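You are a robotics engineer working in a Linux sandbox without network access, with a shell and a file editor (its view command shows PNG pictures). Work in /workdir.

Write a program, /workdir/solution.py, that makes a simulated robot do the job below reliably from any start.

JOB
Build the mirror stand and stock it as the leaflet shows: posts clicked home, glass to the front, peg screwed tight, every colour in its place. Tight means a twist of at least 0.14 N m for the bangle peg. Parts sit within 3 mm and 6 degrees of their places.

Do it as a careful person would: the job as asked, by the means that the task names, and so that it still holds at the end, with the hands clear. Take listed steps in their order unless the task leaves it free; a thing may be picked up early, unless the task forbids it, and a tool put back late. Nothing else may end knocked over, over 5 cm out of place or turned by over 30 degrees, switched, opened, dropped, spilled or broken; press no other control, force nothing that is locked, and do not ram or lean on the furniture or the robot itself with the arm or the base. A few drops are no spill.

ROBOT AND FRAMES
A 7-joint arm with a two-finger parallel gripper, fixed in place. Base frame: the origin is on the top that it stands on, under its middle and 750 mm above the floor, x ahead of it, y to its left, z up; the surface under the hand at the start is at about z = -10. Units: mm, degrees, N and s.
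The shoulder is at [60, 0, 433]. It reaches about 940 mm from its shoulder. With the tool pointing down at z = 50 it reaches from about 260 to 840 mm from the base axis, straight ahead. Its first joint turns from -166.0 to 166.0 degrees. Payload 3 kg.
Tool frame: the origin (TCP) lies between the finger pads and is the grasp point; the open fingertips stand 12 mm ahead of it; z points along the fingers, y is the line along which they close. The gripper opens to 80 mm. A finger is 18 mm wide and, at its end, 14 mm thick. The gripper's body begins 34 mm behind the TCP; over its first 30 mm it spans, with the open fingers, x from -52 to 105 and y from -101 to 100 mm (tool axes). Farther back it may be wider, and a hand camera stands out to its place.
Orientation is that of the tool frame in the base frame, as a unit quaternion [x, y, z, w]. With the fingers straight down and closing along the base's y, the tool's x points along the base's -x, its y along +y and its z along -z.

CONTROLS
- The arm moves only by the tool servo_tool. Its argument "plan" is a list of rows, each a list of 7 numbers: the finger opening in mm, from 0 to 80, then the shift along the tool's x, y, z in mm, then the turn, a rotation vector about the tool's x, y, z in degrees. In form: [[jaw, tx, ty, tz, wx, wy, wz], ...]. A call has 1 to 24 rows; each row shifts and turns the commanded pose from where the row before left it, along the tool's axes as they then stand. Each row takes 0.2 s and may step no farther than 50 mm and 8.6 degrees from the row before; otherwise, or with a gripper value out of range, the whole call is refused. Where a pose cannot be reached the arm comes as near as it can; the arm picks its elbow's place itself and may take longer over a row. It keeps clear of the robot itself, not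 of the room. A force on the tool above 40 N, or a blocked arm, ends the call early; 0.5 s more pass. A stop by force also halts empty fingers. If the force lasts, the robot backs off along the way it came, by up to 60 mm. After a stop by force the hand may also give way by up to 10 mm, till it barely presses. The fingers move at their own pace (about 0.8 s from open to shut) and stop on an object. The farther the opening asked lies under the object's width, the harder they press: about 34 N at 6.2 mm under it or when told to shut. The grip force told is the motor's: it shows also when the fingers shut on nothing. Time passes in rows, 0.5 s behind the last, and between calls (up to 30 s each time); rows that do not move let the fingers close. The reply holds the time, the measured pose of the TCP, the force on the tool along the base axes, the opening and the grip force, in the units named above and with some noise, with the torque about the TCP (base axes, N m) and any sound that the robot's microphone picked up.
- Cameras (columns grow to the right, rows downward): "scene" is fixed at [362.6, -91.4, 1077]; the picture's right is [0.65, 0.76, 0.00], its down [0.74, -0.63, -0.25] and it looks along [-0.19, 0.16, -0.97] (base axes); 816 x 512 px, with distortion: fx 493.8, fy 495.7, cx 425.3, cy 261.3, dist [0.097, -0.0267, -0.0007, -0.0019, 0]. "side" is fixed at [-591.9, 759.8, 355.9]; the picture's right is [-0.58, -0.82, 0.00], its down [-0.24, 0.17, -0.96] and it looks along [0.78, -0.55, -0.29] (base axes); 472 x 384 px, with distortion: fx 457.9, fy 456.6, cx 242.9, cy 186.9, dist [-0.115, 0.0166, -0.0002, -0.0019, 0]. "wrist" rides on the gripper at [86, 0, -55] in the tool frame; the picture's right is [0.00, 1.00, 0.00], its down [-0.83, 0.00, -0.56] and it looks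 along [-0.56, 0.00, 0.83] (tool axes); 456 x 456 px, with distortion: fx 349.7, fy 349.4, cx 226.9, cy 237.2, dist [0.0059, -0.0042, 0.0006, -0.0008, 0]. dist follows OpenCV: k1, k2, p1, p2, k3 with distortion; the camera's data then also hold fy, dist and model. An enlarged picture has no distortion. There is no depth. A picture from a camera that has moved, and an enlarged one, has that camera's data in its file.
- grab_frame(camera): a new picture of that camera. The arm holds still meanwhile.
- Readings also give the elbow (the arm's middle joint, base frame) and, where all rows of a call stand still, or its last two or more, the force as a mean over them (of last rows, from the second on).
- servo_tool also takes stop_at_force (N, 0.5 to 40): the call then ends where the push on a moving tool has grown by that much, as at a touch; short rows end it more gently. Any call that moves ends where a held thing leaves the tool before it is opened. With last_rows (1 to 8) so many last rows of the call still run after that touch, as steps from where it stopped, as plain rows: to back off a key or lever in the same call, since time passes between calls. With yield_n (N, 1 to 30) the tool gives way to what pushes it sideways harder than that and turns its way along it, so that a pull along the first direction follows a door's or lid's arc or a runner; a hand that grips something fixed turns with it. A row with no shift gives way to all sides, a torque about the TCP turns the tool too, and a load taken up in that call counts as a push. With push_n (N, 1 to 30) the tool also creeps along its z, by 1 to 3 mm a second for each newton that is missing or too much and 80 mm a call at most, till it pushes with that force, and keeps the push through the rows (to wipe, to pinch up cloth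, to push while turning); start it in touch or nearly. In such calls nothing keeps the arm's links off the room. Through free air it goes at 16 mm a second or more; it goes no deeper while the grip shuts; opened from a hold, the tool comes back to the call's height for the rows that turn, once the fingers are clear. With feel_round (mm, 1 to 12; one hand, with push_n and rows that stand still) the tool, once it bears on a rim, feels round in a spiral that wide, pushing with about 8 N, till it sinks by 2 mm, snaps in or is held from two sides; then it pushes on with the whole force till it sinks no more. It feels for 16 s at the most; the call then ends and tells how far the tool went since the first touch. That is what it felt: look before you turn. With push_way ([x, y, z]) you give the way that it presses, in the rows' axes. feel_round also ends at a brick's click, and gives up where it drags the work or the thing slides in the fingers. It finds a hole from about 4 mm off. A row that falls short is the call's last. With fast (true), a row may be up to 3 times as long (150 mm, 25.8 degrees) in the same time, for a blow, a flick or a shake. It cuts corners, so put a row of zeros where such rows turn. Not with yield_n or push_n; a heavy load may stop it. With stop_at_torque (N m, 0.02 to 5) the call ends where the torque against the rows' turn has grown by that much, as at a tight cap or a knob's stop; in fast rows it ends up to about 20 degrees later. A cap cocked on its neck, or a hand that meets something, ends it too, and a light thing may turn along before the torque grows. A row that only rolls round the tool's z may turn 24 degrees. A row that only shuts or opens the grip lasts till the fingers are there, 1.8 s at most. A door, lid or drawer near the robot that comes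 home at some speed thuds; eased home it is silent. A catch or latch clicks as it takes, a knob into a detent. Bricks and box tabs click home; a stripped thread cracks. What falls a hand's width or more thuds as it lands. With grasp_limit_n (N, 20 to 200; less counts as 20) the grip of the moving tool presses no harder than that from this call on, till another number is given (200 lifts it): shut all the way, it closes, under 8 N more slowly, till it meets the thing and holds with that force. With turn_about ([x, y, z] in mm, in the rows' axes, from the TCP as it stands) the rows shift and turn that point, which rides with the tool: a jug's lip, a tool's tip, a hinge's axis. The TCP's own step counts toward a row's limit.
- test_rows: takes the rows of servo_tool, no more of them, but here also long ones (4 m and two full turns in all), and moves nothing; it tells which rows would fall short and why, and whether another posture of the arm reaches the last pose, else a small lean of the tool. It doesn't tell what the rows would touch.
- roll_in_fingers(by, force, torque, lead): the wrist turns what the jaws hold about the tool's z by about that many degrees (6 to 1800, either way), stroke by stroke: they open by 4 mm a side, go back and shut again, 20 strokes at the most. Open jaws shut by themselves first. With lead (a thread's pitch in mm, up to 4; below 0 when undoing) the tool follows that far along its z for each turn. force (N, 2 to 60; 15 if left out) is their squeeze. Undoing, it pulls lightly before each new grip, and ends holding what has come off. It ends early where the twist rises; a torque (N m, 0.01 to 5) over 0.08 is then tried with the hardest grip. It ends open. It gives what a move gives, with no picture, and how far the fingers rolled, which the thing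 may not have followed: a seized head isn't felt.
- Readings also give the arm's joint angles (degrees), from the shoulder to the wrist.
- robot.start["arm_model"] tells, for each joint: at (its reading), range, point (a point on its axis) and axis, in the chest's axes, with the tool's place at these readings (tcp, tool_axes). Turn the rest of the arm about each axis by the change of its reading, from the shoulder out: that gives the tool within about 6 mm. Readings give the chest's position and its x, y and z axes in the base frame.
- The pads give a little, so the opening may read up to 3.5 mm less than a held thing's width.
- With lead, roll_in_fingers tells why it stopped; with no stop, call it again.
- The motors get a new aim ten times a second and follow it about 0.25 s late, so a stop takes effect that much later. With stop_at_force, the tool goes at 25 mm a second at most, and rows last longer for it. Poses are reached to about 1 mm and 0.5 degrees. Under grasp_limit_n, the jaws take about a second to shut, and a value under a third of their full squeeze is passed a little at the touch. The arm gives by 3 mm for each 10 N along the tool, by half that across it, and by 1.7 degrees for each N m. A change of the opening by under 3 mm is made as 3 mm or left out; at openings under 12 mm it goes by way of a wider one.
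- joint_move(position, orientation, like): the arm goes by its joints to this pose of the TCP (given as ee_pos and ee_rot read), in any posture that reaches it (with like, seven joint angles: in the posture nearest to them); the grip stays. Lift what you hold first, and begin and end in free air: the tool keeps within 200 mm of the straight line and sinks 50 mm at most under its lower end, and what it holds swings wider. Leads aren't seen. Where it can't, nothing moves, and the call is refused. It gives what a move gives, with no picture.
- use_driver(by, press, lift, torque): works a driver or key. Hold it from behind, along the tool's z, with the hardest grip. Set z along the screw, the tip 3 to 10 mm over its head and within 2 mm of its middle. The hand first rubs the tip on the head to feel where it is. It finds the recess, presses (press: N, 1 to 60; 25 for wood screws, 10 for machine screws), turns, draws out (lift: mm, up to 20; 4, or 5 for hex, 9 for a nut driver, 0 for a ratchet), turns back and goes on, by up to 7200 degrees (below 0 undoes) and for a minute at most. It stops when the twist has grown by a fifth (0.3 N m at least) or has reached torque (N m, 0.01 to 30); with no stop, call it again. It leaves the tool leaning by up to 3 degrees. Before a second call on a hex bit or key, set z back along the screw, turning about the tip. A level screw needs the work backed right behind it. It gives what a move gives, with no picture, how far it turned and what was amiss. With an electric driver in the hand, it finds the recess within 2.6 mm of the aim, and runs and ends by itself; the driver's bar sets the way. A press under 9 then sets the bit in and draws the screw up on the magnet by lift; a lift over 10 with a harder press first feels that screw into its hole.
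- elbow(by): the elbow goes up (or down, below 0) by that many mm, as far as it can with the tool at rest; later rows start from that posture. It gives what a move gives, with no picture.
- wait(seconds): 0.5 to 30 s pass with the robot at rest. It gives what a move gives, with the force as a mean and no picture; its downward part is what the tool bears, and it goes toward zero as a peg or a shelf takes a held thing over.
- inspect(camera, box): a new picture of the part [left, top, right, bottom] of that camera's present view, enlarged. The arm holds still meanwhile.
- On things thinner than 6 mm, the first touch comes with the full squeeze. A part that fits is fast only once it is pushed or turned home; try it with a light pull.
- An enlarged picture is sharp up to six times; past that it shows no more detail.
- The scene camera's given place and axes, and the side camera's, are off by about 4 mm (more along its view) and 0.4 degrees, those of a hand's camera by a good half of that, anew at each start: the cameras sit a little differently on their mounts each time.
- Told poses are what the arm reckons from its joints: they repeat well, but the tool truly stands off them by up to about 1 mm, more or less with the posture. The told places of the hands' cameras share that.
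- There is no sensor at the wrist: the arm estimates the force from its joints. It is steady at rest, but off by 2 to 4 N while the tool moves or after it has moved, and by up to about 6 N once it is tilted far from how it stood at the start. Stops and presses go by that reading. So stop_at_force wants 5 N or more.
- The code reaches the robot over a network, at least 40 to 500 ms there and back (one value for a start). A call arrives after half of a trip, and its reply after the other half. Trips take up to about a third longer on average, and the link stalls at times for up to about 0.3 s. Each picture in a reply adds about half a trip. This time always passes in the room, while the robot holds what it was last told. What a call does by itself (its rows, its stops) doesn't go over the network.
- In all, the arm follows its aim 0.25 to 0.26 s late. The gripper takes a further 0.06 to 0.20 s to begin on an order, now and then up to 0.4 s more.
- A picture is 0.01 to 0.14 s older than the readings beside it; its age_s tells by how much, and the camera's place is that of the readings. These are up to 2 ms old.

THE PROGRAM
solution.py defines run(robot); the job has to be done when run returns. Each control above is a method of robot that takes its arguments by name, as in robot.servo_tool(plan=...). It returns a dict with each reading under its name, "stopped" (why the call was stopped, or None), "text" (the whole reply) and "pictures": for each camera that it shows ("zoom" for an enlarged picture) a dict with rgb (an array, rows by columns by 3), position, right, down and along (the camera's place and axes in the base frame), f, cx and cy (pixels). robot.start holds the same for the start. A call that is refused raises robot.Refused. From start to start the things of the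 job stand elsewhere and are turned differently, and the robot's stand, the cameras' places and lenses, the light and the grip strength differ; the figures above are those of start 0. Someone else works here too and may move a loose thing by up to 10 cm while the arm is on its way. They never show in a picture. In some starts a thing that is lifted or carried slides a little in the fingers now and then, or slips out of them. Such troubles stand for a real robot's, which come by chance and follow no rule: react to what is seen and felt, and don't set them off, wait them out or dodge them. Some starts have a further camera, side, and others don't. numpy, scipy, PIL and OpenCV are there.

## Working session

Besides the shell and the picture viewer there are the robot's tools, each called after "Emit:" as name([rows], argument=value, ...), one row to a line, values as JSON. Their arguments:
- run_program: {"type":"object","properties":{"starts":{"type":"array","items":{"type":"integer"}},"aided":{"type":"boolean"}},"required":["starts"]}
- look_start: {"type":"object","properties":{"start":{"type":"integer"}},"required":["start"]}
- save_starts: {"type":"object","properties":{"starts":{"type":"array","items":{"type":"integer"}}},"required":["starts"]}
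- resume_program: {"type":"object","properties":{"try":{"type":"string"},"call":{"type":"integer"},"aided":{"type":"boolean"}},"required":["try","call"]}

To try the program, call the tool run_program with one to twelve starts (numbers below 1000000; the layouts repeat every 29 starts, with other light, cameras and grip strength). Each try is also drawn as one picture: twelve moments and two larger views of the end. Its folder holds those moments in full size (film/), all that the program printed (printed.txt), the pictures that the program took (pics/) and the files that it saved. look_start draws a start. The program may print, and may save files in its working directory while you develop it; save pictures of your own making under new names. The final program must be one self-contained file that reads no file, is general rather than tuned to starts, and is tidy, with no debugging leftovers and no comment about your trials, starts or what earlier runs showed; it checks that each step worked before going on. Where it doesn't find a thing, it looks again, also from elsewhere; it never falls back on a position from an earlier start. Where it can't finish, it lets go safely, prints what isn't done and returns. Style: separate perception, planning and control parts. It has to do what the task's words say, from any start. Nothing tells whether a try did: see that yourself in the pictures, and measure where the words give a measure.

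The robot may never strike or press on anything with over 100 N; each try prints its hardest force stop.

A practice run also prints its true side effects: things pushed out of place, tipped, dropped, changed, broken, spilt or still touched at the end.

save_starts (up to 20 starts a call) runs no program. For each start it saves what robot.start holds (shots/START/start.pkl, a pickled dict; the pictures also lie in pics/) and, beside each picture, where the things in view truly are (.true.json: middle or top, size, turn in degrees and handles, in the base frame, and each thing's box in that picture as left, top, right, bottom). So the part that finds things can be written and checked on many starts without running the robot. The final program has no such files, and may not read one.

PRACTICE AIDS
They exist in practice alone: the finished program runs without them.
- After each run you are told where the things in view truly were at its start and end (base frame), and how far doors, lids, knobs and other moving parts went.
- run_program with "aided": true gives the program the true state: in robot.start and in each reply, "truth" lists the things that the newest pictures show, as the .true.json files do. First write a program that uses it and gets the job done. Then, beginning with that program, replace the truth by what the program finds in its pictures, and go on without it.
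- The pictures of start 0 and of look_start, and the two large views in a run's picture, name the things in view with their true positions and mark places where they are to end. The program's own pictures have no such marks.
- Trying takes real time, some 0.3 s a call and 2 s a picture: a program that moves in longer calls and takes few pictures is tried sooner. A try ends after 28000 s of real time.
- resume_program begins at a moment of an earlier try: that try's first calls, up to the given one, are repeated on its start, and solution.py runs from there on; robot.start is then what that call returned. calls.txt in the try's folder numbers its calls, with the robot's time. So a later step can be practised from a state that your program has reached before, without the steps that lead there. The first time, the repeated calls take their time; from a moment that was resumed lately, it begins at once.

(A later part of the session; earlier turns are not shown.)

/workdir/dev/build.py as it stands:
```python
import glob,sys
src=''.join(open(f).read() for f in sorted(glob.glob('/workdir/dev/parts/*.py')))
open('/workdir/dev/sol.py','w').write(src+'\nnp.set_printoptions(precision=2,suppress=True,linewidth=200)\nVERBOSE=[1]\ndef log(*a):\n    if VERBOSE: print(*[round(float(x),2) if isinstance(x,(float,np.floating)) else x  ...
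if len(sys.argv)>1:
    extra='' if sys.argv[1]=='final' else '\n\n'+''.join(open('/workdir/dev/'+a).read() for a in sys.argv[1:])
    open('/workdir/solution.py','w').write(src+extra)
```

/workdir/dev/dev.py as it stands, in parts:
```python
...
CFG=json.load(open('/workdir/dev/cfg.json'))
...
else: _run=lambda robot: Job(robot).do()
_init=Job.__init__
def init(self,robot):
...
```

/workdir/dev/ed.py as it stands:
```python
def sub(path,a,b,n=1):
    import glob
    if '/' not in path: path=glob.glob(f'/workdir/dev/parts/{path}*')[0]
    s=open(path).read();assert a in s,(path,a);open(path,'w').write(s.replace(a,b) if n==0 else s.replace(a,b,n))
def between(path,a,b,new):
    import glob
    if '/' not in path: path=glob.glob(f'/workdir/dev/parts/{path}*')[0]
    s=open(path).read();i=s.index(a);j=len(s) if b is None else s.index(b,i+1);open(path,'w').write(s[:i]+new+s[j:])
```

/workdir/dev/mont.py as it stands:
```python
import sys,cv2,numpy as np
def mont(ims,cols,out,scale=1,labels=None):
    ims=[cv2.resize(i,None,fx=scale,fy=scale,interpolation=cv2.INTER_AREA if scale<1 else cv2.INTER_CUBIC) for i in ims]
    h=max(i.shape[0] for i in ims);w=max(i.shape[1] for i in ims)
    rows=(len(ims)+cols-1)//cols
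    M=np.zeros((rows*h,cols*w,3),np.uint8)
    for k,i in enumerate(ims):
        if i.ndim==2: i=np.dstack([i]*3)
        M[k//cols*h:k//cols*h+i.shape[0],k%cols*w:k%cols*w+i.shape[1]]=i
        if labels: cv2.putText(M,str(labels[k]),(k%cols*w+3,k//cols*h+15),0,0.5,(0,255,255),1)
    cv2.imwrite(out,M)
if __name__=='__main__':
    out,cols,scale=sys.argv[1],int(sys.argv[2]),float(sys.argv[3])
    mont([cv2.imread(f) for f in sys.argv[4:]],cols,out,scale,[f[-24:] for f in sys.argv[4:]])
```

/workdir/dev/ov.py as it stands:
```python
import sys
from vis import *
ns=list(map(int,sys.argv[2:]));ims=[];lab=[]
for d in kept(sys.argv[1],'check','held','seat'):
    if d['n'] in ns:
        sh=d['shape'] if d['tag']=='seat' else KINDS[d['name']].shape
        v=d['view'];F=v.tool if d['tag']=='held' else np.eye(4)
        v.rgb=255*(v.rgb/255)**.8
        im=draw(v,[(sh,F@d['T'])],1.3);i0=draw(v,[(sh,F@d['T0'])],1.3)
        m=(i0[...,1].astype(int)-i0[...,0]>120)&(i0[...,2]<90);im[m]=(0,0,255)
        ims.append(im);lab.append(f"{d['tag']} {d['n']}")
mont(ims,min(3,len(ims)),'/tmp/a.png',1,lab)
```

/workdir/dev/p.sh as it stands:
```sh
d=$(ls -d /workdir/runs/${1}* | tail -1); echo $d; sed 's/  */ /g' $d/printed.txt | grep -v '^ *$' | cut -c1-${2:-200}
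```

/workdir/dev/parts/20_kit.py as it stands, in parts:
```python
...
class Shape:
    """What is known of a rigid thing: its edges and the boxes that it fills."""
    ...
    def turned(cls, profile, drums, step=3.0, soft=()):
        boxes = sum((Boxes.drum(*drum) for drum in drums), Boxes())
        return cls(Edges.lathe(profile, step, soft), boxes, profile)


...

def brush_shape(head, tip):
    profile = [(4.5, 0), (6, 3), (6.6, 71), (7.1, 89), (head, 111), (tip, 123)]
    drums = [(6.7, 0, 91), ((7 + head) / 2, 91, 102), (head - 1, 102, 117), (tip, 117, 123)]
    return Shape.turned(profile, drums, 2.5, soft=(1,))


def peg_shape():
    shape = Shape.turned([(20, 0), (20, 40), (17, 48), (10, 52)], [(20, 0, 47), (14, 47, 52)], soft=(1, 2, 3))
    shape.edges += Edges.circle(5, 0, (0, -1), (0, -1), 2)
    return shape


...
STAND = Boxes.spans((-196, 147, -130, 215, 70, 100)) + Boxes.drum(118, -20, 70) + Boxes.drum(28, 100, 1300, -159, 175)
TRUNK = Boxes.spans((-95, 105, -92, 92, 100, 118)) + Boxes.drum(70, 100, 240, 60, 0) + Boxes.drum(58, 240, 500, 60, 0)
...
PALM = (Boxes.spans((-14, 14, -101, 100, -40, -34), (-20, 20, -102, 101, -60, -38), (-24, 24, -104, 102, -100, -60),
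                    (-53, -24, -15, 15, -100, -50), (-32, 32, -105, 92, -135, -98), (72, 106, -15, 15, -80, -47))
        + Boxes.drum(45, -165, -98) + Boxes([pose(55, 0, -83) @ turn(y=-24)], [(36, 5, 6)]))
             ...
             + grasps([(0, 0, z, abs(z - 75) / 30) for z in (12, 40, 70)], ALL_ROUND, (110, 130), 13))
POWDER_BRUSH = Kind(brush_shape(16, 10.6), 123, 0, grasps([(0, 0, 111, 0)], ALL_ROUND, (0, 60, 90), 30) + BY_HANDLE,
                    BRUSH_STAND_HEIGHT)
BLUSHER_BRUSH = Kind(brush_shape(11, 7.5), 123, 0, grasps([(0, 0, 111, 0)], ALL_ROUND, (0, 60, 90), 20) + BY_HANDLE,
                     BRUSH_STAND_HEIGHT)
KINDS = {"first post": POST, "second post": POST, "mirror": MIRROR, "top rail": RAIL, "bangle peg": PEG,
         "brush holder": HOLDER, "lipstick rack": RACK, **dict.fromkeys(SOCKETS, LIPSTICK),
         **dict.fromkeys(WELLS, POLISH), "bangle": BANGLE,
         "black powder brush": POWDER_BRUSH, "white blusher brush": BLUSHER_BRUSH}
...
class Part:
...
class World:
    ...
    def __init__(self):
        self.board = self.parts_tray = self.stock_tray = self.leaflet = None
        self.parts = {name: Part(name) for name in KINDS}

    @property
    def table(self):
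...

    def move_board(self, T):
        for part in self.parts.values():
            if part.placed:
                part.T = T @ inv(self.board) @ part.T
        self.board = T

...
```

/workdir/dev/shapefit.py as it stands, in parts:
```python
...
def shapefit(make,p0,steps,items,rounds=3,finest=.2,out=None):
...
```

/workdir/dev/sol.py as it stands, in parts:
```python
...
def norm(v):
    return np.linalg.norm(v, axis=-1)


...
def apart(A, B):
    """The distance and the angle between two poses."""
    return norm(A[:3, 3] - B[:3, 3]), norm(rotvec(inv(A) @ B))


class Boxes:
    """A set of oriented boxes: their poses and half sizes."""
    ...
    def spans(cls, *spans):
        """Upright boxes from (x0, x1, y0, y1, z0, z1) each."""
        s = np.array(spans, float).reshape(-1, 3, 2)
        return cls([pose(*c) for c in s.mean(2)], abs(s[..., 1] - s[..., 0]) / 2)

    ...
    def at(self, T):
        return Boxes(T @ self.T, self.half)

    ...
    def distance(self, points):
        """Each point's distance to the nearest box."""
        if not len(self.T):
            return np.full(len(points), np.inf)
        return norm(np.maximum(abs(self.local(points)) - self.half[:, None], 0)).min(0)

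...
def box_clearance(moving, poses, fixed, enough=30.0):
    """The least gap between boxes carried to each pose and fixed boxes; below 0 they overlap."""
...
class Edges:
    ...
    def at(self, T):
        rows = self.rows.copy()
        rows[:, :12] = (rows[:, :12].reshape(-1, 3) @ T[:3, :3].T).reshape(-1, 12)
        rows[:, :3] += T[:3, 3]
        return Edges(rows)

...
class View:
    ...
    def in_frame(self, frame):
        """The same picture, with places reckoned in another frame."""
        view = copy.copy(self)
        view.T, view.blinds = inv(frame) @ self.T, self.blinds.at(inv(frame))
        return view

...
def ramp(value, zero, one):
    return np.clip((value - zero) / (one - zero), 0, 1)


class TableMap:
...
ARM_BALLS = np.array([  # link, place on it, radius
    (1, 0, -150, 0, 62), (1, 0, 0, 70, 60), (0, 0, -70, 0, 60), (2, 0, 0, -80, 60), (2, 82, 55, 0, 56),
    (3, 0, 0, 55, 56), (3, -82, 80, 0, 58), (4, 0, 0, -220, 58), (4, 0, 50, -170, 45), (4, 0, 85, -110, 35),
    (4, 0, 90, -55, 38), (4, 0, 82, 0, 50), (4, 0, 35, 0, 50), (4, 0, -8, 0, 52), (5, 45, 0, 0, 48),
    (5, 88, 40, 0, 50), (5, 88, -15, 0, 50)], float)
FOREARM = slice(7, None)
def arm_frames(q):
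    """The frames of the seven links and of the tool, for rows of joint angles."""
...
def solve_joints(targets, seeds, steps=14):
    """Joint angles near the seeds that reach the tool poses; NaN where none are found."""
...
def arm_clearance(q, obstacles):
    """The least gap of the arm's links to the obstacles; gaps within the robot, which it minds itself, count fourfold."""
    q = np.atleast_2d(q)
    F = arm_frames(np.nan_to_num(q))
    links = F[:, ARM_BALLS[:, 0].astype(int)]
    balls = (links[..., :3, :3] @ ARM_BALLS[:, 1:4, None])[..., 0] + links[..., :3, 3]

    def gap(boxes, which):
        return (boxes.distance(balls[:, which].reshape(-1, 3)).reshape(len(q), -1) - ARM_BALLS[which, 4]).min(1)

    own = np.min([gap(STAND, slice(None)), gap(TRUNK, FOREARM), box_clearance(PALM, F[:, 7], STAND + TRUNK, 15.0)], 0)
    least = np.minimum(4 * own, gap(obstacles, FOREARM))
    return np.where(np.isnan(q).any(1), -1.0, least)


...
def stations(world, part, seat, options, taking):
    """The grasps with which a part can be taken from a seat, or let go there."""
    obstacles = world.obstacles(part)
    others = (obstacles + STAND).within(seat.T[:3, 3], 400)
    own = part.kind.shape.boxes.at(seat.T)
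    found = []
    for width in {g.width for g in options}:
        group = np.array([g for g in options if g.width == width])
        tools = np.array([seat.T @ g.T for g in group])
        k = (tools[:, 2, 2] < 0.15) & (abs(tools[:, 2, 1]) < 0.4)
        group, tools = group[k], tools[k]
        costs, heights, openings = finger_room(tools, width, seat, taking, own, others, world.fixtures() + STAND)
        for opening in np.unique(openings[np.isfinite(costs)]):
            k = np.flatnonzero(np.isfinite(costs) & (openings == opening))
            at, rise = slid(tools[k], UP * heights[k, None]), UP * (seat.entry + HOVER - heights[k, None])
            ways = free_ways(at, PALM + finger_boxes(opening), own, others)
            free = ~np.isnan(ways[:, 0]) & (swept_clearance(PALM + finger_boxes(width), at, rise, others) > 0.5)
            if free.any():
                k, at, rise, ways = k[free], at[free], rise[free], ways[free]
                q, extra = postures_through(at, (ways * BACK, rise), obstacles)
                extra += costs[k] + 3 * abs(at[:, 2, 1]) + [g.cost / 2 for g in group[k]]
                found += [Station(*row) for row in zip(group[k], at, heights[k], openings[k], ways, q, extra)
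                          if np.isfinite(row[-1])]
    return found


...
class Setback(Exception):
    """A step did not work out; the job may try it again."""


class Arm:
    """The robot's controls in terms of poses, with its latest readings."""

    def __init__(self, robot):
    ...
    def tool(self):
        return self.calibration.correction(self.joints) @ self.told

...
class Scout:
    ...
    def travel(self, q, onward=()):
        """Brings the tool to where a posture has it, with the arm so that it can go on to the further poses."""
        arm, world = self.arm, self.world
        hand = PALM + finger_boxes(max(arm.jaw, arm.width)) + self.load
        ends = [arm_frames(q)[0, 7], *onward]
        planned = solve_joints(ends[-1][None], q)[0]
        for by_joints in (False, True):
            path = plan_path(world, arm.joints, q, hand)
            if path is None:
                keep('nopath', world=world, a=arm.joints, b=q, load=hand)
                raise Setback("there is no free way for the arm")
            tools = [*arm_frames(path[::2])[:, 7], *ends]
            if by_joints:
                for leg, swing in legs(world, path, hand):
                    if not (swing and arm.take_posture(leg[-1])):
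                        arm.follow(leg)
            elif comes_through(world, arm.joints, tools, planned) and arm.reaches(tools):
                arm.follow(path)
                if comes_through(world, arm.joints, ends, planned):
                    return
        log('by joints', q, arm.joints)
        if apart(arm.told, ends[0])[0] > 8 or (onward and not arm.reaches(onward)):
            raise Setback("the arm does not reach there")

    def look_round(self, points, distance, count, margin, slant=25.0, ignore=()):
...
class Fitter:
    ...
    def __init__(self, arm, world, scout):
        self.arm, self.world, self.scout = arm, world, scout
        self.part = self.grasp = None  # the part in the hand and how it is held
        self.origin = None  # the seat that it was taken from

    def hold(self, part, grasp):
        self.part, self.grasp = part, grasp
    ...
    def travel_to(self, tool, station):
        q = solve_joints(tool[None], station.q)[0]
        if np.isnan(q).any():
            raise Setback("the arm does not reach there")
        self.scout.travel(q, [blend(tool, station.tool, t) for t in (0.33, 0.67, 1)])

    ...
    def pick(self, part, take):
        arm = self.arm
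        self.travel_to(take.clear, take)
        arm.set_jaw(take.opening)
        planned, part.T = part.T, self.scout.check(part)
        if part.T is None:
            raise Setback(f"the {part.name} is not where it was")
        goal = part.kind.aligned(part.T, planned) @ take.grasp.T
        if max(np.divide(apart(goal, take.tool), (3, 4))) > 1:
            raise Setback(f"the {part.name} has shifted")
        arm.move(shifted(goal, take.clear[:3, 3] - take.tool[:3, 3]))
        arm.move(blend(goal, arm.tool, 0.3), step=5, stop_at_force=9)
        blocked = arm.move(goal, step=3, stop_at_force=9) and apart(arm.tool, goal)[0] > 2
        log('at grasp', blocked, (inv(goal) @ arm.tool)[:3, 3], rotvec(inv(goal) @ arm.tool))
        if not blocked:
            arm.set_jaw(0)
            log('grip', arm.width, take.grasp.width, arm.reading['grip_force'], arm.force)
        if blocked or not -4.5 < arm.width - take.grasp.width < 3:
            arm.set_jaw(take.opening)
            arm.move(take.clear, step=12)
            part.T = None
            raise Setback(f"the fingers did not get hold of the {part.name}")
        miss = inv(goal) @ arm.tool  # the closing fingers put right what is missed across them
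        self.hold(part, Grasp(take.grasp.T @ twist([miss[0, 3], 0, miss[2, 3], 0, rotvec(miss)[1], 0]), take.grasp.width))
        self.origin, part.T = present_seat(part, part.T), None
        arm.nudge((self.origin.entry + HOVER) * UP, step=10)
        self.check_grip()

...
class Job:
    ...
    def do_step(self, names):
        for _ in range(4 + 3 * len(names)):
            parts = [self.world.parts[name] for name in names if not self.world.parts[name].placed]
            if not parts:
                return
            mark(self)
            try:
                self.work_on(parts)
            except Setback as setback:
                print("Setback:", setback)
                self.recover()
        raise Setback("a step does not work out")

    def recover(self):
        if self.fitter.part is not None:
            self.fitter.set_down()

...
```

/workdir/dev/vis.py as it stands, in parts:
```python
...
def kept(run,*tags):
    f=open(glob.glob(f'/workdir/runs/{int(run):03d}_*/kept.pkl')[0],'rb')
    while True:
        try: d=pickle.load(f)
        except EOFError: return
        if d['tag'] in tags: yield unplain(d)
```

```bash
cd /workdir && sh dev/p.sh 024 150 | grep -v -E 'at grasp|by joints' | head -112
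```

```text
/workdir/runs/024_start16
[359] MARK 89 s
[359] == orange lipstick 0.22 3.0 lean 0.0 [ 0. 0. 71.] h 17.0 [-52.57 32.79 0. 141.19 0. 6.02 34.43] [ 29.67 22.93 -6.7 159.3 128.74 3.34 -108.94]
[363] check orange lipstick 0.81 1.0 [2.49 1.2 0.11] [ 0.28 -0.04 0.26]
[367] grip 18.1 19 41.8 [-3.41 0.61 2.72]
[371] board 0.73 [-0.16 -0.24 0. ] 0.04
[372] held 0.8 [-0.24 -0.04 0.39] [-0.26 0.1 -0.01]
[375] board 0.77 [-0.41 0.33 0. ] -0.09
[376] held 0.8 [-0.29 -0.06 0.23] [-0.14 0.16 -0.02]
[379] above [ 0.45 -0.2 27.49] [-0.05 -0.01 -0.36] [-3.3 -1.1 2.2]
[380] sink False [-0.11 0.38 16.44] [-1.5 0.5 0.7]
[383] board 0.78 [-0.11 0.8 -0. ] -0.05
[384] check orange lipstick 0.77 0.8 [-0.54 0.18 0.66] [ 0.19 -0.39 -0.16]
[384] placed orange lipstick True 1.03 0.46
[384] MARK 130 s
[384] == yellow nail polish 0.96 1.93 lean 45.0 [ 1.5 -1.5 59.12] h 2.0 [-74.67 34.81 14.29 144.11 50.01 39.61 9.44] [-33.03 29.5 1.2 161.4 123.58 49.
[396] check yellow nail polish 0.86 1.0 [ 1.47 1.47 -0.02] [ 0.08 -0.09 -0.13]
[400] grip 13.6 14 41.1 [-2.27 -0.73 1.25]
[404] board 0.78 [ 1. 0.25 -0. ] -0.18
[405] held 0.9 [ 0.02 -0.1 0.05] [ 0.17 -0.12 0.16]
[408] above [-0.62 0.28 13.67] [-0.02 -0.29 0.14] [-1.9 0.1 0.8]
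[409] sink False [-0.55 -0.35 3.99] [-2. 0.4 1.4]
[412] board 0.77 [-0.54 -0.42 -0. ] 0.33
[413] check yellow nail polish 0.86 0.86 [-0.13 -0.1 0.51] [-0.04 -0.02 -0. ]
[413] placed yellow nail polish True 0.53 0.05
[413] MARK 168 s
[413] == teal nail polish 0.51 0.84 lean 0.0 [ 0. 0. 60.] h 0.0 [-40.57 31.31 0. 154.49 0. -5.8 1.43] [ 31.27 32.86 -22.85 158.47 126.65 15.22 -149.57
[417] check teal nail polish 0.78 1.0 [ 1.04 2.66 -0.01] [ 0.1 -0.09 0.05]
[421] grip 14.0 14 41.0 [-2.2 1.28 3.31]
[434] board 0.7 [ 0.53 -0.56 -0. ] -0.22
[435] held 0.75 [ 0.6 -0.07 -0.11] [-0.05 0.25 -0. ]
[438] above [-0.23 0.13 14.27] [-0.14 -0.13 -0.05] [-1.9 -1.2 0.7]
[439] sink False [-1.15 -0.86 3.72] [-4.5 -2.5 1.8]
[440] pressed [-0.98 -0.74 0.5 ] [-3.3 -2.5 2.6] 
[443] board 0.66 [-0.17 0.09 0. ] 0.02
[444] check teal nail polish 0.9 0.81 [-0.68 -0.42 0.48] [-0.08 0.43 -0.03]
[444] placed teal nail polish True 0.75 0.43
[444] MARK 216 s
[444] == bangle 0.62 2.11 lean 15.0 [ 0.55 0.55 17.9 ] h 12.0 [-45.52 46.96 -1.72 116.7 0. 31.3 -4.86] [-58.05 34.68 15.68 162.66 -13. -5.28 55.14]
[448] check bangle 0.92 1.0 [ 2.47 1.68 -0.24] [0.06 0.05 0. ]
Setback: the bangle has shifted
[448] MARK 225 s
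[448] == bangle 0.54 2.11 lean 15.0 [ 0.55 0.55 17.9 ] h 12.0 [-45.32 47.05 -1.61 116.52 0. 31.47 -4.58] [-58.05 34.68 15.68 162.66 -13. -5.28 55.14]
[452] check bangle 0.91 1.0 [-0.14 -0.12 -0.11] [0.03 0.02 0.01]
[456] grip 58.6 60 40.7 [-2.58 -0.13 1.7 ]
[461] board 0.76 [-0.63 -1.19 0. ] 0.12
[462] held 0.91 [ 0.36 -0.14 0.05] [ 0.1 -0.04 0.03]
[465] above [ 0.23 -0.39 55.34] [-0.04 -0.12 0.01] [-2.4 -0.9 1.9]
[466] sink False [ 0.15 0.29 45.5 ] [-4.6 0.5 1.1]
[467] sink False [ 0. 0.81 11.59] [-2.5 -0.6 2.2]
[470] board 0.75 [-0.25 0.48 -0. ] 0.04
[471] check bangle 0.87 0.65 [0.49 0.5 0.43] [-0.02 0.01 -0.03]
[471] placed bangle True 0.82 0.02
[471] MARK 258 s
[471] == black powder brush 0.07 1.67 lean 0.0 [ 0. 0. 114.] h 0.0 [-34.3 22.31 0. 150.34 0. 7.35 52.7 ] [-55.86 34.05 59.42 162.86 -93.33 28.87 -31.2
[475] check black powder brush 0.64 0.82 [ 1.16 1.81 -0.19] [-0.07 -0.04 -0.23]
[479] grip 29.4 30 40.9 [-3.64 -0.4 0.61]
[493] refused [-96.38 28.47 106.27 171.97 -60.86 31.59 -54.89] [-109.6 48.2 126.8 171.7 -47.9 53.7 -61.6]
[494] refused [-83.79 20.2 93.31 170.77 -63.73 22.61 -52.08] [-103.6 22.1 116. 173.4 -51.2 25.4 -61.5]
[496] < test_rows {'would fall short': "row 1, 2, 3 (row 1: the arm would meet the robot's body; short by 11.0 mm and 0.0 degrees; another posture of 
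Setback: the arm does not reach there
[511] held 0.67 [-4.27 -0.21 4.53] [0.59 1.25 0.02]
[515] held 0.69 [ 0.28 0.01 -0.23] [ 0.08 -0.26 0. ]
[518] above [-0.18 -0.28 34.67] [ 0.37 -0.01 0.02] [-2.1 -1. 2.4]
[519] sink False [-0.15 -0.87 24.95] [-3.2 -1.3 2.5]
[520] sink False [ 0.33 -0.23 3.64] [-2.7 -0.2 0.4]
[521] pressed [ 0.17 -0.19 -4.27] [-3.9 -0.4 6.9] 
[523] MARK 333 s
[523] == black powder brush 0.07 1.67 lean 0.0 [ 0. 0. 114.] h 0.0 [ -33.89 22.34 -0.09 150.41 0. 7.18 -156.74] [-55.86 34.05 59.42 162.86 -93.33 28.8
[527] check black powder brush 0.63 0.83 [ 0.37 0.64 -0.2 ] [-0.13 0.2 -0.02]
[531] grip 29.4 30 40.5 [-4. -0.21 1.57]
[541] refused [-96.38 28.47 106.27 171.97 -60.86 31.59 -54.89] [-109.7 48.4 126.7 171.9 -48.2 53.5 -61.3]
[542] refused [-83.79 20.2 93.31 170.77 -63.73 22.61 -52.08] [-102.9 22.1 115.4 173.3 -50.6 25.8 -62. ]
[544] < test_rows {'would fall short': 'row 1, 2, 3 (row 1: joint 4 at its end (1 is at the shoulder); short by 10.0 mm and 0.0 degrees; another postu
Setback: the arm does not reach there
[548] held 0.65 [-4.01 -0.09 4.47] [-0.56 1.51 0.03]
[552] held 0.64 [ 0.19 -0.24 -0.11] [-0.41 -0.24 0.05]
[555] above [ 0.58 -0.06 35.28] [ 0.02 -0.13 -0.07] [-2.5 -1.8 2. ]
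[556] sink False [-0.45 0.3 24.56] [-1.4 -0.8 2.4]
[557] sink False [-0.55 -0.14 2.54] [-4.4 -0.4 2.4]
[558] pressed [-0.12 0.17 -3.67] [-4.2 -0.3 3.1] 
[560] MARK 387 s
[560] == black powder brush 0.08 1.67 lean 0.0 [ 0. 0. 114.] h 0.0 [-33.01 22.38 -0.68 150.32 0. 7.32 -81.36] [-55.86 34.05 59.42 162.86 -93.33 28.87 
[565] check black powder brush 0.65 0.83 [ 2.04 0.08 -0.14] [ 0.15 0.17 -0.33]
[569] grip 29.4 30 41.3 [-3.49 -1.34 1.27]
[574] refused [-102.52 33.88 113.65 172.62 -57.25 37.38 -57.38] [-111.6 50.9 131.4 171.1 -43.9 57.1 -63.2]
[575] refused [-83.79 20.2 93.31 170.77 -63.73 22.61 -52.08] [-105.4 30.9 117.5 173.2 -53.5 34.5 -60.1]
[577] < test_rows {'would fall short': 'row 1, 2, 3 (row 1: joint 4 at its end (1 is at the shoulder); short by 10.0 mm and 0.0 degrees; another postu
Setback: the arm does not reach there
[581] held 0.68 [-3.15 -0.15 3.99] [0.12 1.39 0.01]
[584] held 0.69 [ 0.01 0.08 -0.03] [ 0.01 0.23 -0.01]
[587] above [ 0.09 0.14 34.94] [-0.28 -0.04 0.17] [-2.5 -1. 1.8]
[588] sink False [ 0.12 0.61 25.23] [-3.6 -1. 1.8]
[589] sink False [0.15 0.26 3. ] [-4.6 0.3 2. ]
[590] pressed [ 0.86 -0.13 -4.11] [-1.6 0.8 2.2] 
[592] MARK 430 s
[592] == black powder brush 0.08 1.67 lean 0.0 [ 0. 0. 114.] h 0.0 [-32.95 22.55 -0.6 149.82 0. 7.88 -65.9 ] [-55.86 34.05 59.42 162.86 -93.33 28.87 -
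[596] check black powder brush 0.64 0.81 [-1.46 -0.2 -0.19] [ 0.21 -0.2 -0.22]
[600] grip 29.4 30 39.9 [-1.88 -1.42 1.06]
[611] refused [-96.38 28.47 106.27 171.97 -60.86 31.59 -54.89] [-109.9 48.4 127. 172. -48.3 53.5 -61.2]
[612] refused [-83.79 20.2 93.31 170.77 -63.73 22.61 -52.08] [-105.2 20.8 118.5 173.6 -47.8 24.3 -63.7]
[614] < test_rows {'would fall short': 'row 1, 2, 3 (row 1: joint 4 at its end (1 is at the shoulder); short by 10.0 mm and 0.0 degrees; another postu
Setback: the arm does not reach there
[618] held 0.65 [ 0.7 -0.28 0.13] [-0.29 -0.58 0.01]
[621] above [-0.22 -0.15 34.75] [ 0.21 0.34 -0.04] [-4.3 -0.1 0. ]
[622] sink False [ 0.7 -0.47 25.44] [-3.7 -1.3 2.1]
[623] sink False [ 0.81 -0.01 2.63] [-3.9 -1.4 1.8]
[624] pressed [ 0.72 -0.3 0.22] [-3.5 -0.8 2.1] 
[626] MARK 476 s
[626] == black powder brush 0.08 1.67 lean 0.0 [ 0. 0. 114.] h 0.0 [ -34.05 22.5 0.14 150.05 0. 7.65 -171.1 ] [-55.86 34.05 59.42 162.86 -93.33 28.87 
[630] check black powder brush 0.66 0.83 [0.17 0.79 0.02] [-0.08 -0.1 0.02]
[634] grip 29.4 30 41.3 [-3.43 -0.28 2.8 ]
```

```bash
cd /workdir/dev && cat >> vis.py <<'EOF'
def calls(run):
    f=open(glob.glob(f'/workdir/runs/{int(run):03d}_*/calls.pkl')[0],'rb')
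    while True:
        try: yield pickle.load(f)
        except EOFError: return
EOF
python3 - <<'EOF'
from vis import *
def own(q):
    F=arm_frames(q);links=F[:,ARM_BALLS[:,0].astype(int)]
    b=((links[...,:3,:3]@ARM_BALLS[:,1:4,None])[...,0]+links[...,:3,3])[0]
    g=(TRUNK.distance(b)-ARM_BALLS[:,4])[7:];s=STAND.distance(b)-ARM_BALLS[:,4]
    return round(g.min()),g.argmin()+7,round(s.min()),box_clearance(PALM,F[:,7],TRUNK,60.).round(),box_clearance(PALM,F[:,7],STAND,60.).round()
for n,c,k,r in calls(24):
    if 486<n<500 and 'joint angles' in r: print(n,c[:5],np.round(k.get('like',[])),np.array(r['joint angles']).round(),np.round(r['ee_pos']),own(np.array(r['joint angles'])))
    if n==496: print(np.array(k['plan']),r)
print(own(np.array([-96.38,28.47,106.27,171.97,-60.86,31.59,-54.89])),own(np.array([-53.2,-77.8,81.3,170.,79.5,79.4,-43.1])))
EOF
cd ..; sh dev/p.sh 024 190 | grep -A12 -m1 '== white'
```

```text
487 joint [ 31.  -9.  -6. 128.   1.  65. -70.] [ 31. -10.  -6. 128.   2.  65. -70.] [492. 211. 434.] (235, np.int64(7), 126, array([60.]), array([60.]))
488 joint [ 29. -12.   0. 128.   0.  64. -74.] [ 29. -12.   0. 128.  -0.  64. -74.] [484. 234. 459.] (237, np.int64(7), 127, array([60.]), array([60.]))
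489 joint [-13.   6.  41. 139.  -7.  64. -74.] [-12.   6.  40. 139.  -7.  64. -74.] [405. 178. 260.] (204, np.int64(7), 167, array([60.]), array([60.]))
490 joint [-55.  23.  83. 150. -14.  63. -74.] [-55.  24.  82. 150. -14.  63. -74.] [305. 181. 225.] (173, np.int64(8), 180, array([60.]), array([60.]))
491 joint [-97.  41. 124. 161. -21.  63. -74.] [-94.  43. 121. 160. -24.  64. -71.] [292. 181. 313.] (117, np.int64(9), 138, array([60.]), array([60.]))
492 joint [-124.   52.  151.  168.  -26.   63.  -74.] [-119.   54.  146.  167.  -30.   65.  -71.] [309. 137. 369.] (81, np.int64(10), 123, array([60.]), array([60.]))
493 joint [-112.   47.  129.  172.  -46.   52.  -63.] [-110.   48.  127.  172.  -48.   54.  -62.] [308. 138. 289.] (32, np.int64(10), 127, array([60.]), array([60.]))
494 servo [] [-104.   22.  116.  173.  -51.   25.  -62.] [308. 137. 209.] (28, np.int64(9), 131, array([60.]), array([60.]))
495 servo [] [-96.  10. 111. 174. -44.  13. -66.] [308. 138. 183.] (49, np.int64(9), 137, array([60.]), array([60.]))
[[ 0.    1.53  0.37 19.21 -0.02 -0.09  0.57]
 [ 0.    0.   -0.   19.72  0.    0.    0.  ]
 [ 0.    0.   -0.   19.14  0.    0.    0.  ]] {'stopped': None, 'would fall short': "row 1, 2, 3 (row 1: the arm would meet the robot's body; short by 11.0 mm and 0.0 degrees; another posture of the arm reaches the last pose)", 'truth': [{'name': 'mirror', 'centre': [374.0, 4.0, 81.0], 'size': [164.0, 6.0, 124.0], 'yaw': -87.0, 'tilt': 0, 'foot_top_z': [19.0, 143.0]}, {'name': 'top rail', 'centre': [374.0, 5.0, 150.0], 'size': [204.0, 22.0, 12.0], 'yaw': 93.0, 'tilt': 0, 'foot_top_z': [144.0, 156.0]}, {'name': 'bangle', 'centre': [302.0, -124.0, 27.0], 'size': [60.0, 60.0, 16.0], 'yaw': -131.0, 'tilt': 0, 'foot_top_z': [19.0, 35.0]}, {'name': 'lipstick rack', 'centre':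 [282.0, 32.0, 21.0], 'size': [136.0, 36.0, 28.0], 'yaw': 94.0, 'tilt': 0, 'foot_top_z': [7.0, 35.0]}, {'name': 'brush holder', 'centre': [288.0, 135.0, 29.0], 'size': [36.0, 80.0, 45.0], 'yaw': 93.0, 'tilt': 0, 'foot_top_z': [7.0, 52.0]}, {'name': 'red lipstick', 'centre': [279.0, 81.0, 47.0], 'size': [19.0, 19.0, 72.0], 'yaw': -86.0, 'tilt': 0, 'foot_top_z': [11.0, 83.0]}, {'name': 'pink lipstick', 'centre': [281.0, 49.0, 47.0], 'size': [19.0, 19.0, 72.0], 'yaw': -87.0, 'tilt': 0, 'foot_top_z': [11.0, 83.0]}, {'name': 'orange lipstick', 'centre': [283.0, 15.0, 47.0], 'size': [19.0, 19.0, 72.0], 'yaw': 4.0, 'tilt': 0, 'foot_top_z': [11.0, 83.0]}, {'name': 'purple lipstick', 'centre': [285.0, -17.0, 47.0], 'size': [19.0, 19.0, 72.0], 'yaw': 3.0, 'tilt': 0, 'foot_top_z': [11.0, 83.0]}, {'name': 'teal nail polish', 'centre': [275.0, -63.0, 40.0], 'size': [28.0, 28.0, 66.0], 'yaw': -11.0, 'tilt': 0, 'foot_top_z': [7.0, 73.0]}, {'name': 'yellow nail polish', 'centre': [323.0, -60.0, 40.0], 'size': [28.0, 28.0, 66.0], 'yaw': -101.0, 'tilt': 0, 'foot_top_z': [7.0, 73.0]}, {'name': 'black powder brush', 'centre': [309.0, 137.0, 131.0], 'size': [32.0, 32.0, 123.0], 'yaw': 125.0, 'tilt': 1, 'foot_top_z': [69.0, 193.0]}, {'name': 'white blusher brush', 'centre': [405.0, -289.0, 64.0], 'size': [22.0, 22.0, 123.0], 'yaw': -87.0, 'tilt': 0, 'foot_top_z': [3.0, 126.0]}, {'name': 'grooved post', 'centre': [369.0, 92.0, 81.0], 'size': [22.0, 22.0, 148.0], 'yaw': -87.0, 'tilt': 0, 'foot_top_z': [7.0, 155.0]}, {'name': 'grooved post', 'centre': [379.0, -83.0, 81.0], 'size': [22.0, 22.0, 148.0], 'yaw': -87.0, 'tilt': 0, 'foot_top_z': [7.0, 155.0]}, {'name': 'bangle peg', 'centre': [302.0, -125.0, 45.0], 'size': [40.0, 40.0, 52.0], 'yaw': -3.0, 'tilt': 0, 'foot_top_z': [19.0, 71.0]}]}
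497 servo [] [-99.  13. 113. 173. -47.  17. -64.] [309. 137. 190.] (42, np.int64(9), 134, array([60.]), array([60.]))
498 joint [-110.   36.  124.  174.  -50.   40.  -62.] [-110.   36.  123.  173.  -49.   40.  -63.] [309. 137. 248.] (23, np.int64(9), 127, array([60.]), array([60.]))
499 joint [-121.   49.  143.  171.  -33.   56.  -71.] [-117.   51.  140.  171.  -37.   58.  -68.] [308. 137. 329.] (52, np.int64(10), 124, array([60.]), array([60.]))
(25, np.int64(9), 136, array([60.]), array([60.])) (112, np.int64(13), -7, array([60.]), array([60.]))
```

```bash
cd /workdir/dev && python3 ov.py 24 475 511 618; cat shapefit.py
```

```text
from vis import *
def shapefit(make,p0,steps,items,rounds=3,finest=.2,out=None):
    "items: [views,T,spread,blinds]"
    p=dict(p0)
    def ev(p,upd=False):
        sh=make(**p);r=[refine(v,sh,T,sp,1.6,b,finest) for v,T,sp,b in items]
        if upd:
            for T,f in r: print(' ',round(f.score,2),f.x)
            if out: mont([draw(it[0][0],[(sh,T)],1.4) for it,(T,f) in zip(items,r)][:6],3,out)
        return np.mean([f.score for _,f in r])
    best=ev(p);print('start',round(best,3))
    for k in range(rounds):
        for n,s in steps.items():
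            for sg in (1,-1):
                moved=False
                while True:
                    q=dict(p);q[n]=round(p[n]+sg*s/2**k,3);e=ev(q)
                    if e>best+1e-4: best,p,moved=e,q,True
                    else: break
                if moved: break
        print(round(best,3),p)
    ev(p,True);return p
```

View /tmp/a.png

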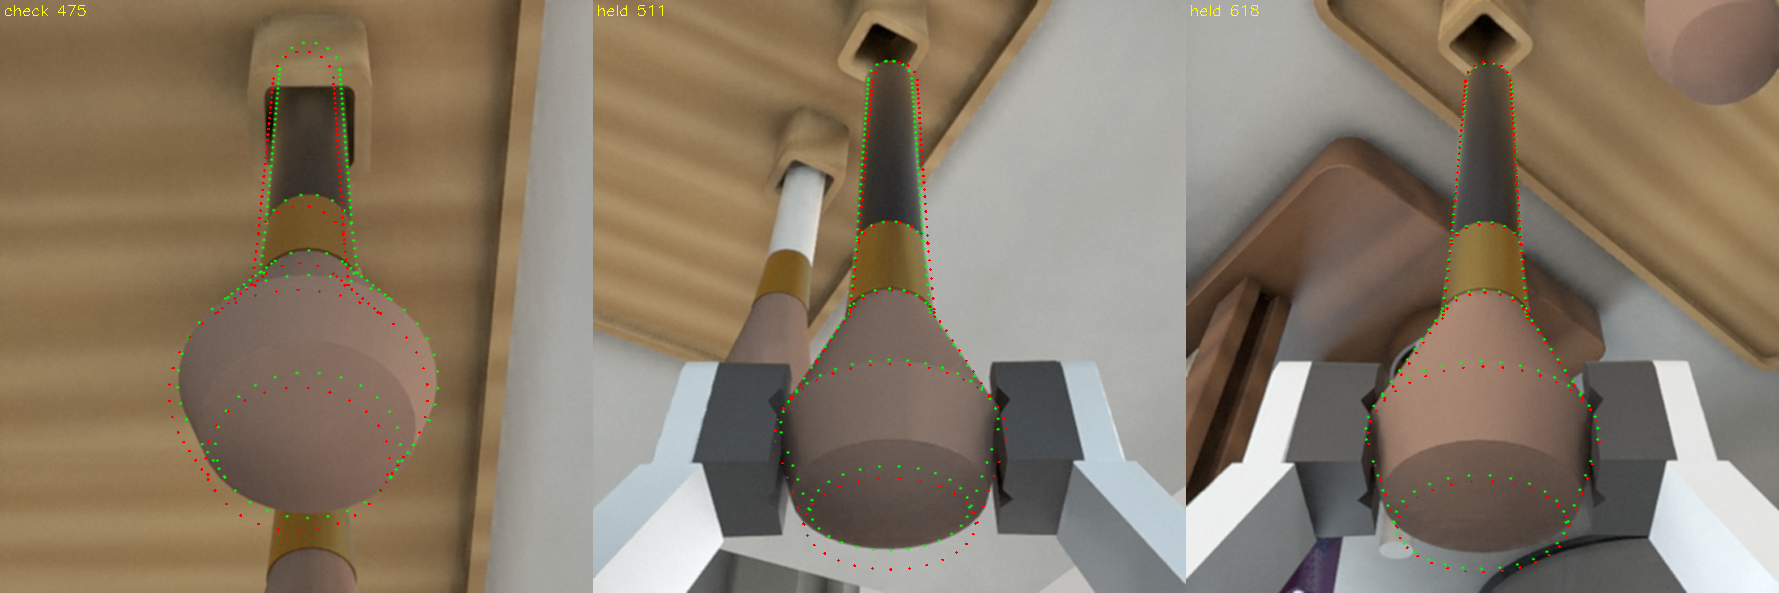

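```bash
cd /workdir/dev && python3 - <<'EOF'
from shapefit import *
K=list(kept(24,'check','held'))
print([(d['n'],d['name'][:3]) for d in K if 'white' in d['name']])
def make(r0,r1,r2,z1,z2,head,zh,tip,zt):
    return Shape.turned([(r0,0),(r1,z1),(r2,z2),(head,zh),(tip,zt)],[],2.5,soft=(3,))
items=[]
for d in K:
    if 'black' in d['name'] and d['n']<700:
        v=d['view']
        if d['tag']=='check': items.append(([v],d['T'],(2,2,.2,.5,.5,0),Boxes.spans((-11,11,-11,11,0,32)).at(d['T'])))
        elif d['n'] in (511,548,581,618): items.append(([v.in_frame(v.tool)],d['T0'],(.5,.3,.5,.5,.5,0),Boxes()))
shapefit(make,dict(r0=6,r1=6.6,r2=7.1,z1=71,z2=89,head=16,zh=111,tip=13.4,zt=119),dict(r0=.4,r1=.2,r2=.2,z1=1,z2=1,head=.4,zh=1,tip=.4,zt=1),items[:8],out='/tmp/a.png')
EOF
```

```text
[]
start 0.62
0.742 {'r0': 4.8, 'r1': 6.6, 'r2': 7.1, 'z1': 71, 'z2': 89, 'head': 16, 'zh': 111, 'tip': 12.6, 'zt': 120.0}
0.779 {'r0': 5.2, 'r1': 6.6, 'r2': 7.0, 'z1': 71, 'z2': 89, 'head': 15.8, 'zh': 111, 'tip': 12.6, 'zt': 120.0}
0.787 {'r0': 5.1, 'r1': 6.6, 'r2': 6.95, 'z1': 71, 'z2': 89, 'head': 15.8, 'zh': 111, 'tip': 12.7, 'zt': 120.0}
  0.75 [ 0.06 -0.03 -0.01 -0.22 -0.12  0.  ]
  0.81 [-0.47 -0.81  0.95  0.77 -0.04 -0.  ]
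  0.84 [ 0.01 -0.29  0.01 -0.26  0.09  0.  ]
  0.78 [-0.18  0.51  0.91 -0.79  0.25  0.  ]
  0.8 [-0.19 -0.    0.13  0.2   0.14 -0.  ]
  0.78 [ 0.42 -0.14  0.64 -0.03  0.09 -0.  ]
  0.78 [ 0.16  0.31  0.08  0.59 -0.44  0.  ]
  0.76 [ 0.11  0.    0.31 -0.27 -0.66 -0.  ]
```

View /tmp/a.png

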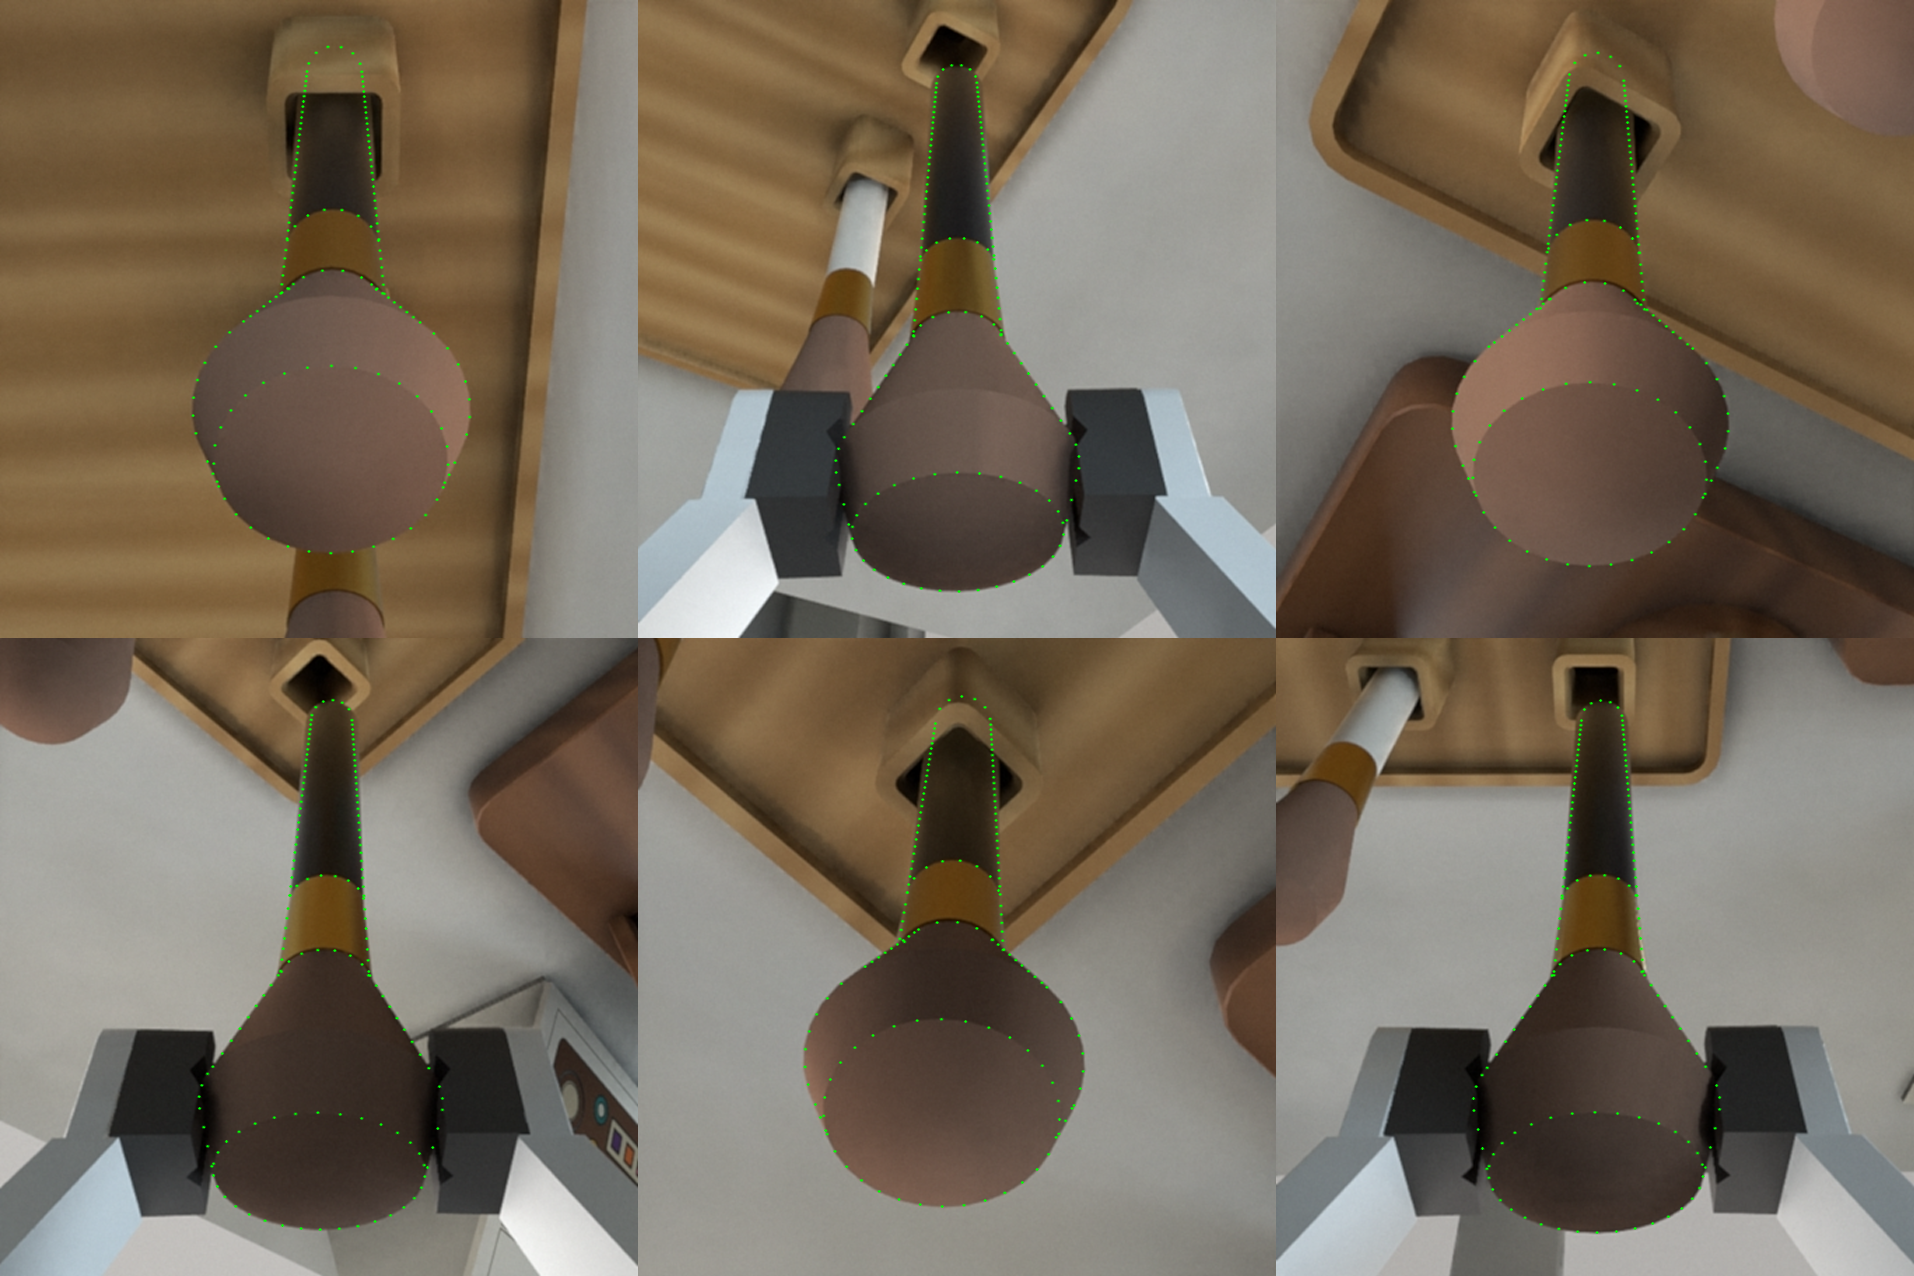

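```bash
cd /workdir/dev && python3 - <<'EOF'
from ed import *
between('20','def brush_shape','def peg_shape','''def brush_shape(head):
    profile = [(5.1, 0), (6.6, 71), (7, 89), (head - 0.2, 111), (0.8 * head, 120.3)]
    drums = [(6.7, 0, 91), ((7 + head) / 2, 91, 102), (head - 1, 102, 117), (0.8 * head, 117, 122)]
    return Shape.turned(profile, drums, 2.5, soft=(3,))


''')
sub('20','brush_shape(16, 10.6)','brush_shape(16)');sub('20','brush_shape(11, 7.5)','brush_shape(11)')
EOF
python3 build.py; python3 - <<'EOF'
from vis import *
def own(q):
    F=arm_frames(q);links=F[:,ARM_BALLS[:,0].astype(int)]
    b=((links[...,:3,:3]@ARM_BALLS[:,1:4,None])[...,0]+links[...,:3,3])[0];r=ARM_BALLS[:,4]
    g=norm(b[:3,None]-b[7:])-r[:3,None]-r[7:]
    return round(g.min()),[int(x) for x in np.unravel_index(g.argmin(),g.shape)]
L=[]
for run in (22,23,24):
  for n,c,k,r in calls(run):
    if 'joint angles' in r:
        q=np.array(r['joint angles'])
        if run==24 and 491<n<500: print(n,c[:5],q.round(),own(q))
        if n<480: L.append((own(q),q.round().tolist()))
print(own(np.array([-96.38,28.47,106.27,171.97,-60.86,31.59,-54.89])),own(np.array([-83.79,20.2,93.31,170.77,-63.73,22.61,-52.08])))
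print(sorted(L)[:6])
EOF
```

```text
492 joint [-119.   54.  146.  167.  -30.   65.  -71.] (81, [0, 0])
493 joint [-110.   48.  127.  172.  -48.   54.  -62.] (38, [1, 3])
494 servo [-104.   22.  116.  173.  -51.   25.  -62.] (14, [1, 3])
495 servo [-96.  10. 111. 174. -44.  13. -66.] (19, [1, 3])
497 servo [-99.  13. 113. 173. -47.  17. -64.] (17, [1, 3])
498 joint [-110.   36.  123.  173.  -49.   40.  -63.] (26, [1, 3])
499 joint [-117.   51.  140.  171.  -37.   58.  -68.] (71, [0, 1])
(-7, [1, 3]) (-17, [1, 3])
[((28, [2, 8]), [42.0, -22.0, -9.0, 173.0, 138.0, -14.0, -111.0]), ((31, [2, 6]), [112.0, 18.0, -78.0, 174.0, 81.0, 17.0, -46.0]), ((34, [2, 8]), [48.0, -10.0, -13.0, 173.0, 126.0, -9.0, -96.0]), ((42, [1, 9]), [-89.0, 9.0, 102.0, 159.0, 155.0, -25.0, -147.0]), ((44, [1, 6]), [-36.0, 24.0, 58.0, 174.0, 72.0, -22.0, -50.0]), ((44, [1, 9]), [-86.0, 22.0, 108.0, 161.0, 139.0, -33.0, -120.0])]
```

```bash
cd /workdir/dev && python3 - <<'EOF'
from ed import *
sub('50','''    own = np.min([gap(STAND, slice(None)), gap(TRUNK, FOREARM), box_clearance(PALM, F[:, 7], STAND + TRUNK, 15.0)], 0)
''','''    folded = norm(balls[:, :3, None] - balls[:, None, FOREARM]) - ARM_BALLS[:3, 4:] - ARM_BALLS[FOREARM, 4] - 18
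    own = np.min([gap(STAND, slice(None)), gap(TRUNK, FOREARM), folded.min((1, 2)),
                  box_clearance(PALM, F[:, 7], STAND + TRUNK, 15.0)], 0)
''')
sub('52',"extra += costs[k] + 3 * abs(at[:, 2, 1]) + [g.cost / 2 for g in group[k]]","extra += costs[k] + 3 * abs(at[:, 2, 1]) + [g.cost / 2 + world.mistrust(T) for g, T in zip(group[k], at)]")
sub('20','''        self.parts = {name: Part(name) for name in KINDS}
''','''        self.parts = {name: Part(name) for name in KINDS}
        self.mishaps = []  # tool poses at which something did not work
''')
sub('20','''    def move_board(''','''    def mistrust(self, tool):
        """The cost of a tool pose for being like those that did not work."""
        return sum(4 * ramp(norm(np.divide(apart(tool, T), (60, 60))), 1, 0) for T in self.mishaps)

    def move_board(''')
sub('60','''    """A step did not work out; the job may try it again."""
''','''    """A step did not work out; the job may try it again."""


class Moved(Setback):
    """A thing is not where the plan has it."""
''')
sub('64','raise Setback(f"the {part.name} is not where it was")','raise Moved(f"the {part.name} is not where it was")')
sub('64','raise Setback(f"the {part.name} has shifted")','raise Moved(f"the {part.name} has shifted")')
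sub('64','''            raise Setback("the arm does not reach there")
        self.scout''','''            raise Setback("the arm does not reach there")
        self.scout''')
sub('64','''        q = solve_joints(tool[None], station.q)[0]
''','''        self.station = station
        q = solve_joints(tool[None], station.q)[0]
''')
sub('64','''        self.origin = None  # the seat that it was taken from
''','''        self.origin = None  # the seat that it was taken from
        self.station = None  # where the hand was last sent
''')
sub('70','''                self.recover()
''','''                self.recover(setback)
''')
sub('70','''    def recover(self):
''','''    def recover(self, setback):
        if self.fitter.station is not None and not isinstance(setback, Moved):
            self.world.mishaps.append(self.fitter.station.tool)
''')
sub('/workdir/dev/dev.py',"_init=Job.__init__","""_rec=Job.recover
def rec(self,s):
    _rec(self,s);STATE['sb']=STATE.get('sb',0)+(not isinstance(s,Moved))
    if STATE['sb']>=CFG.get('setbacks',4): raise KeyboardInterrupt
Job.recover=rec
_init=Job.__init__""")
EOF
echo '{"aided":1,"resume":["024_start16",471],"first":"011_start16"}' > cfg.json; python3 build.py dev.py; python3 -c "import sol"
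```

```text
(no output)
```

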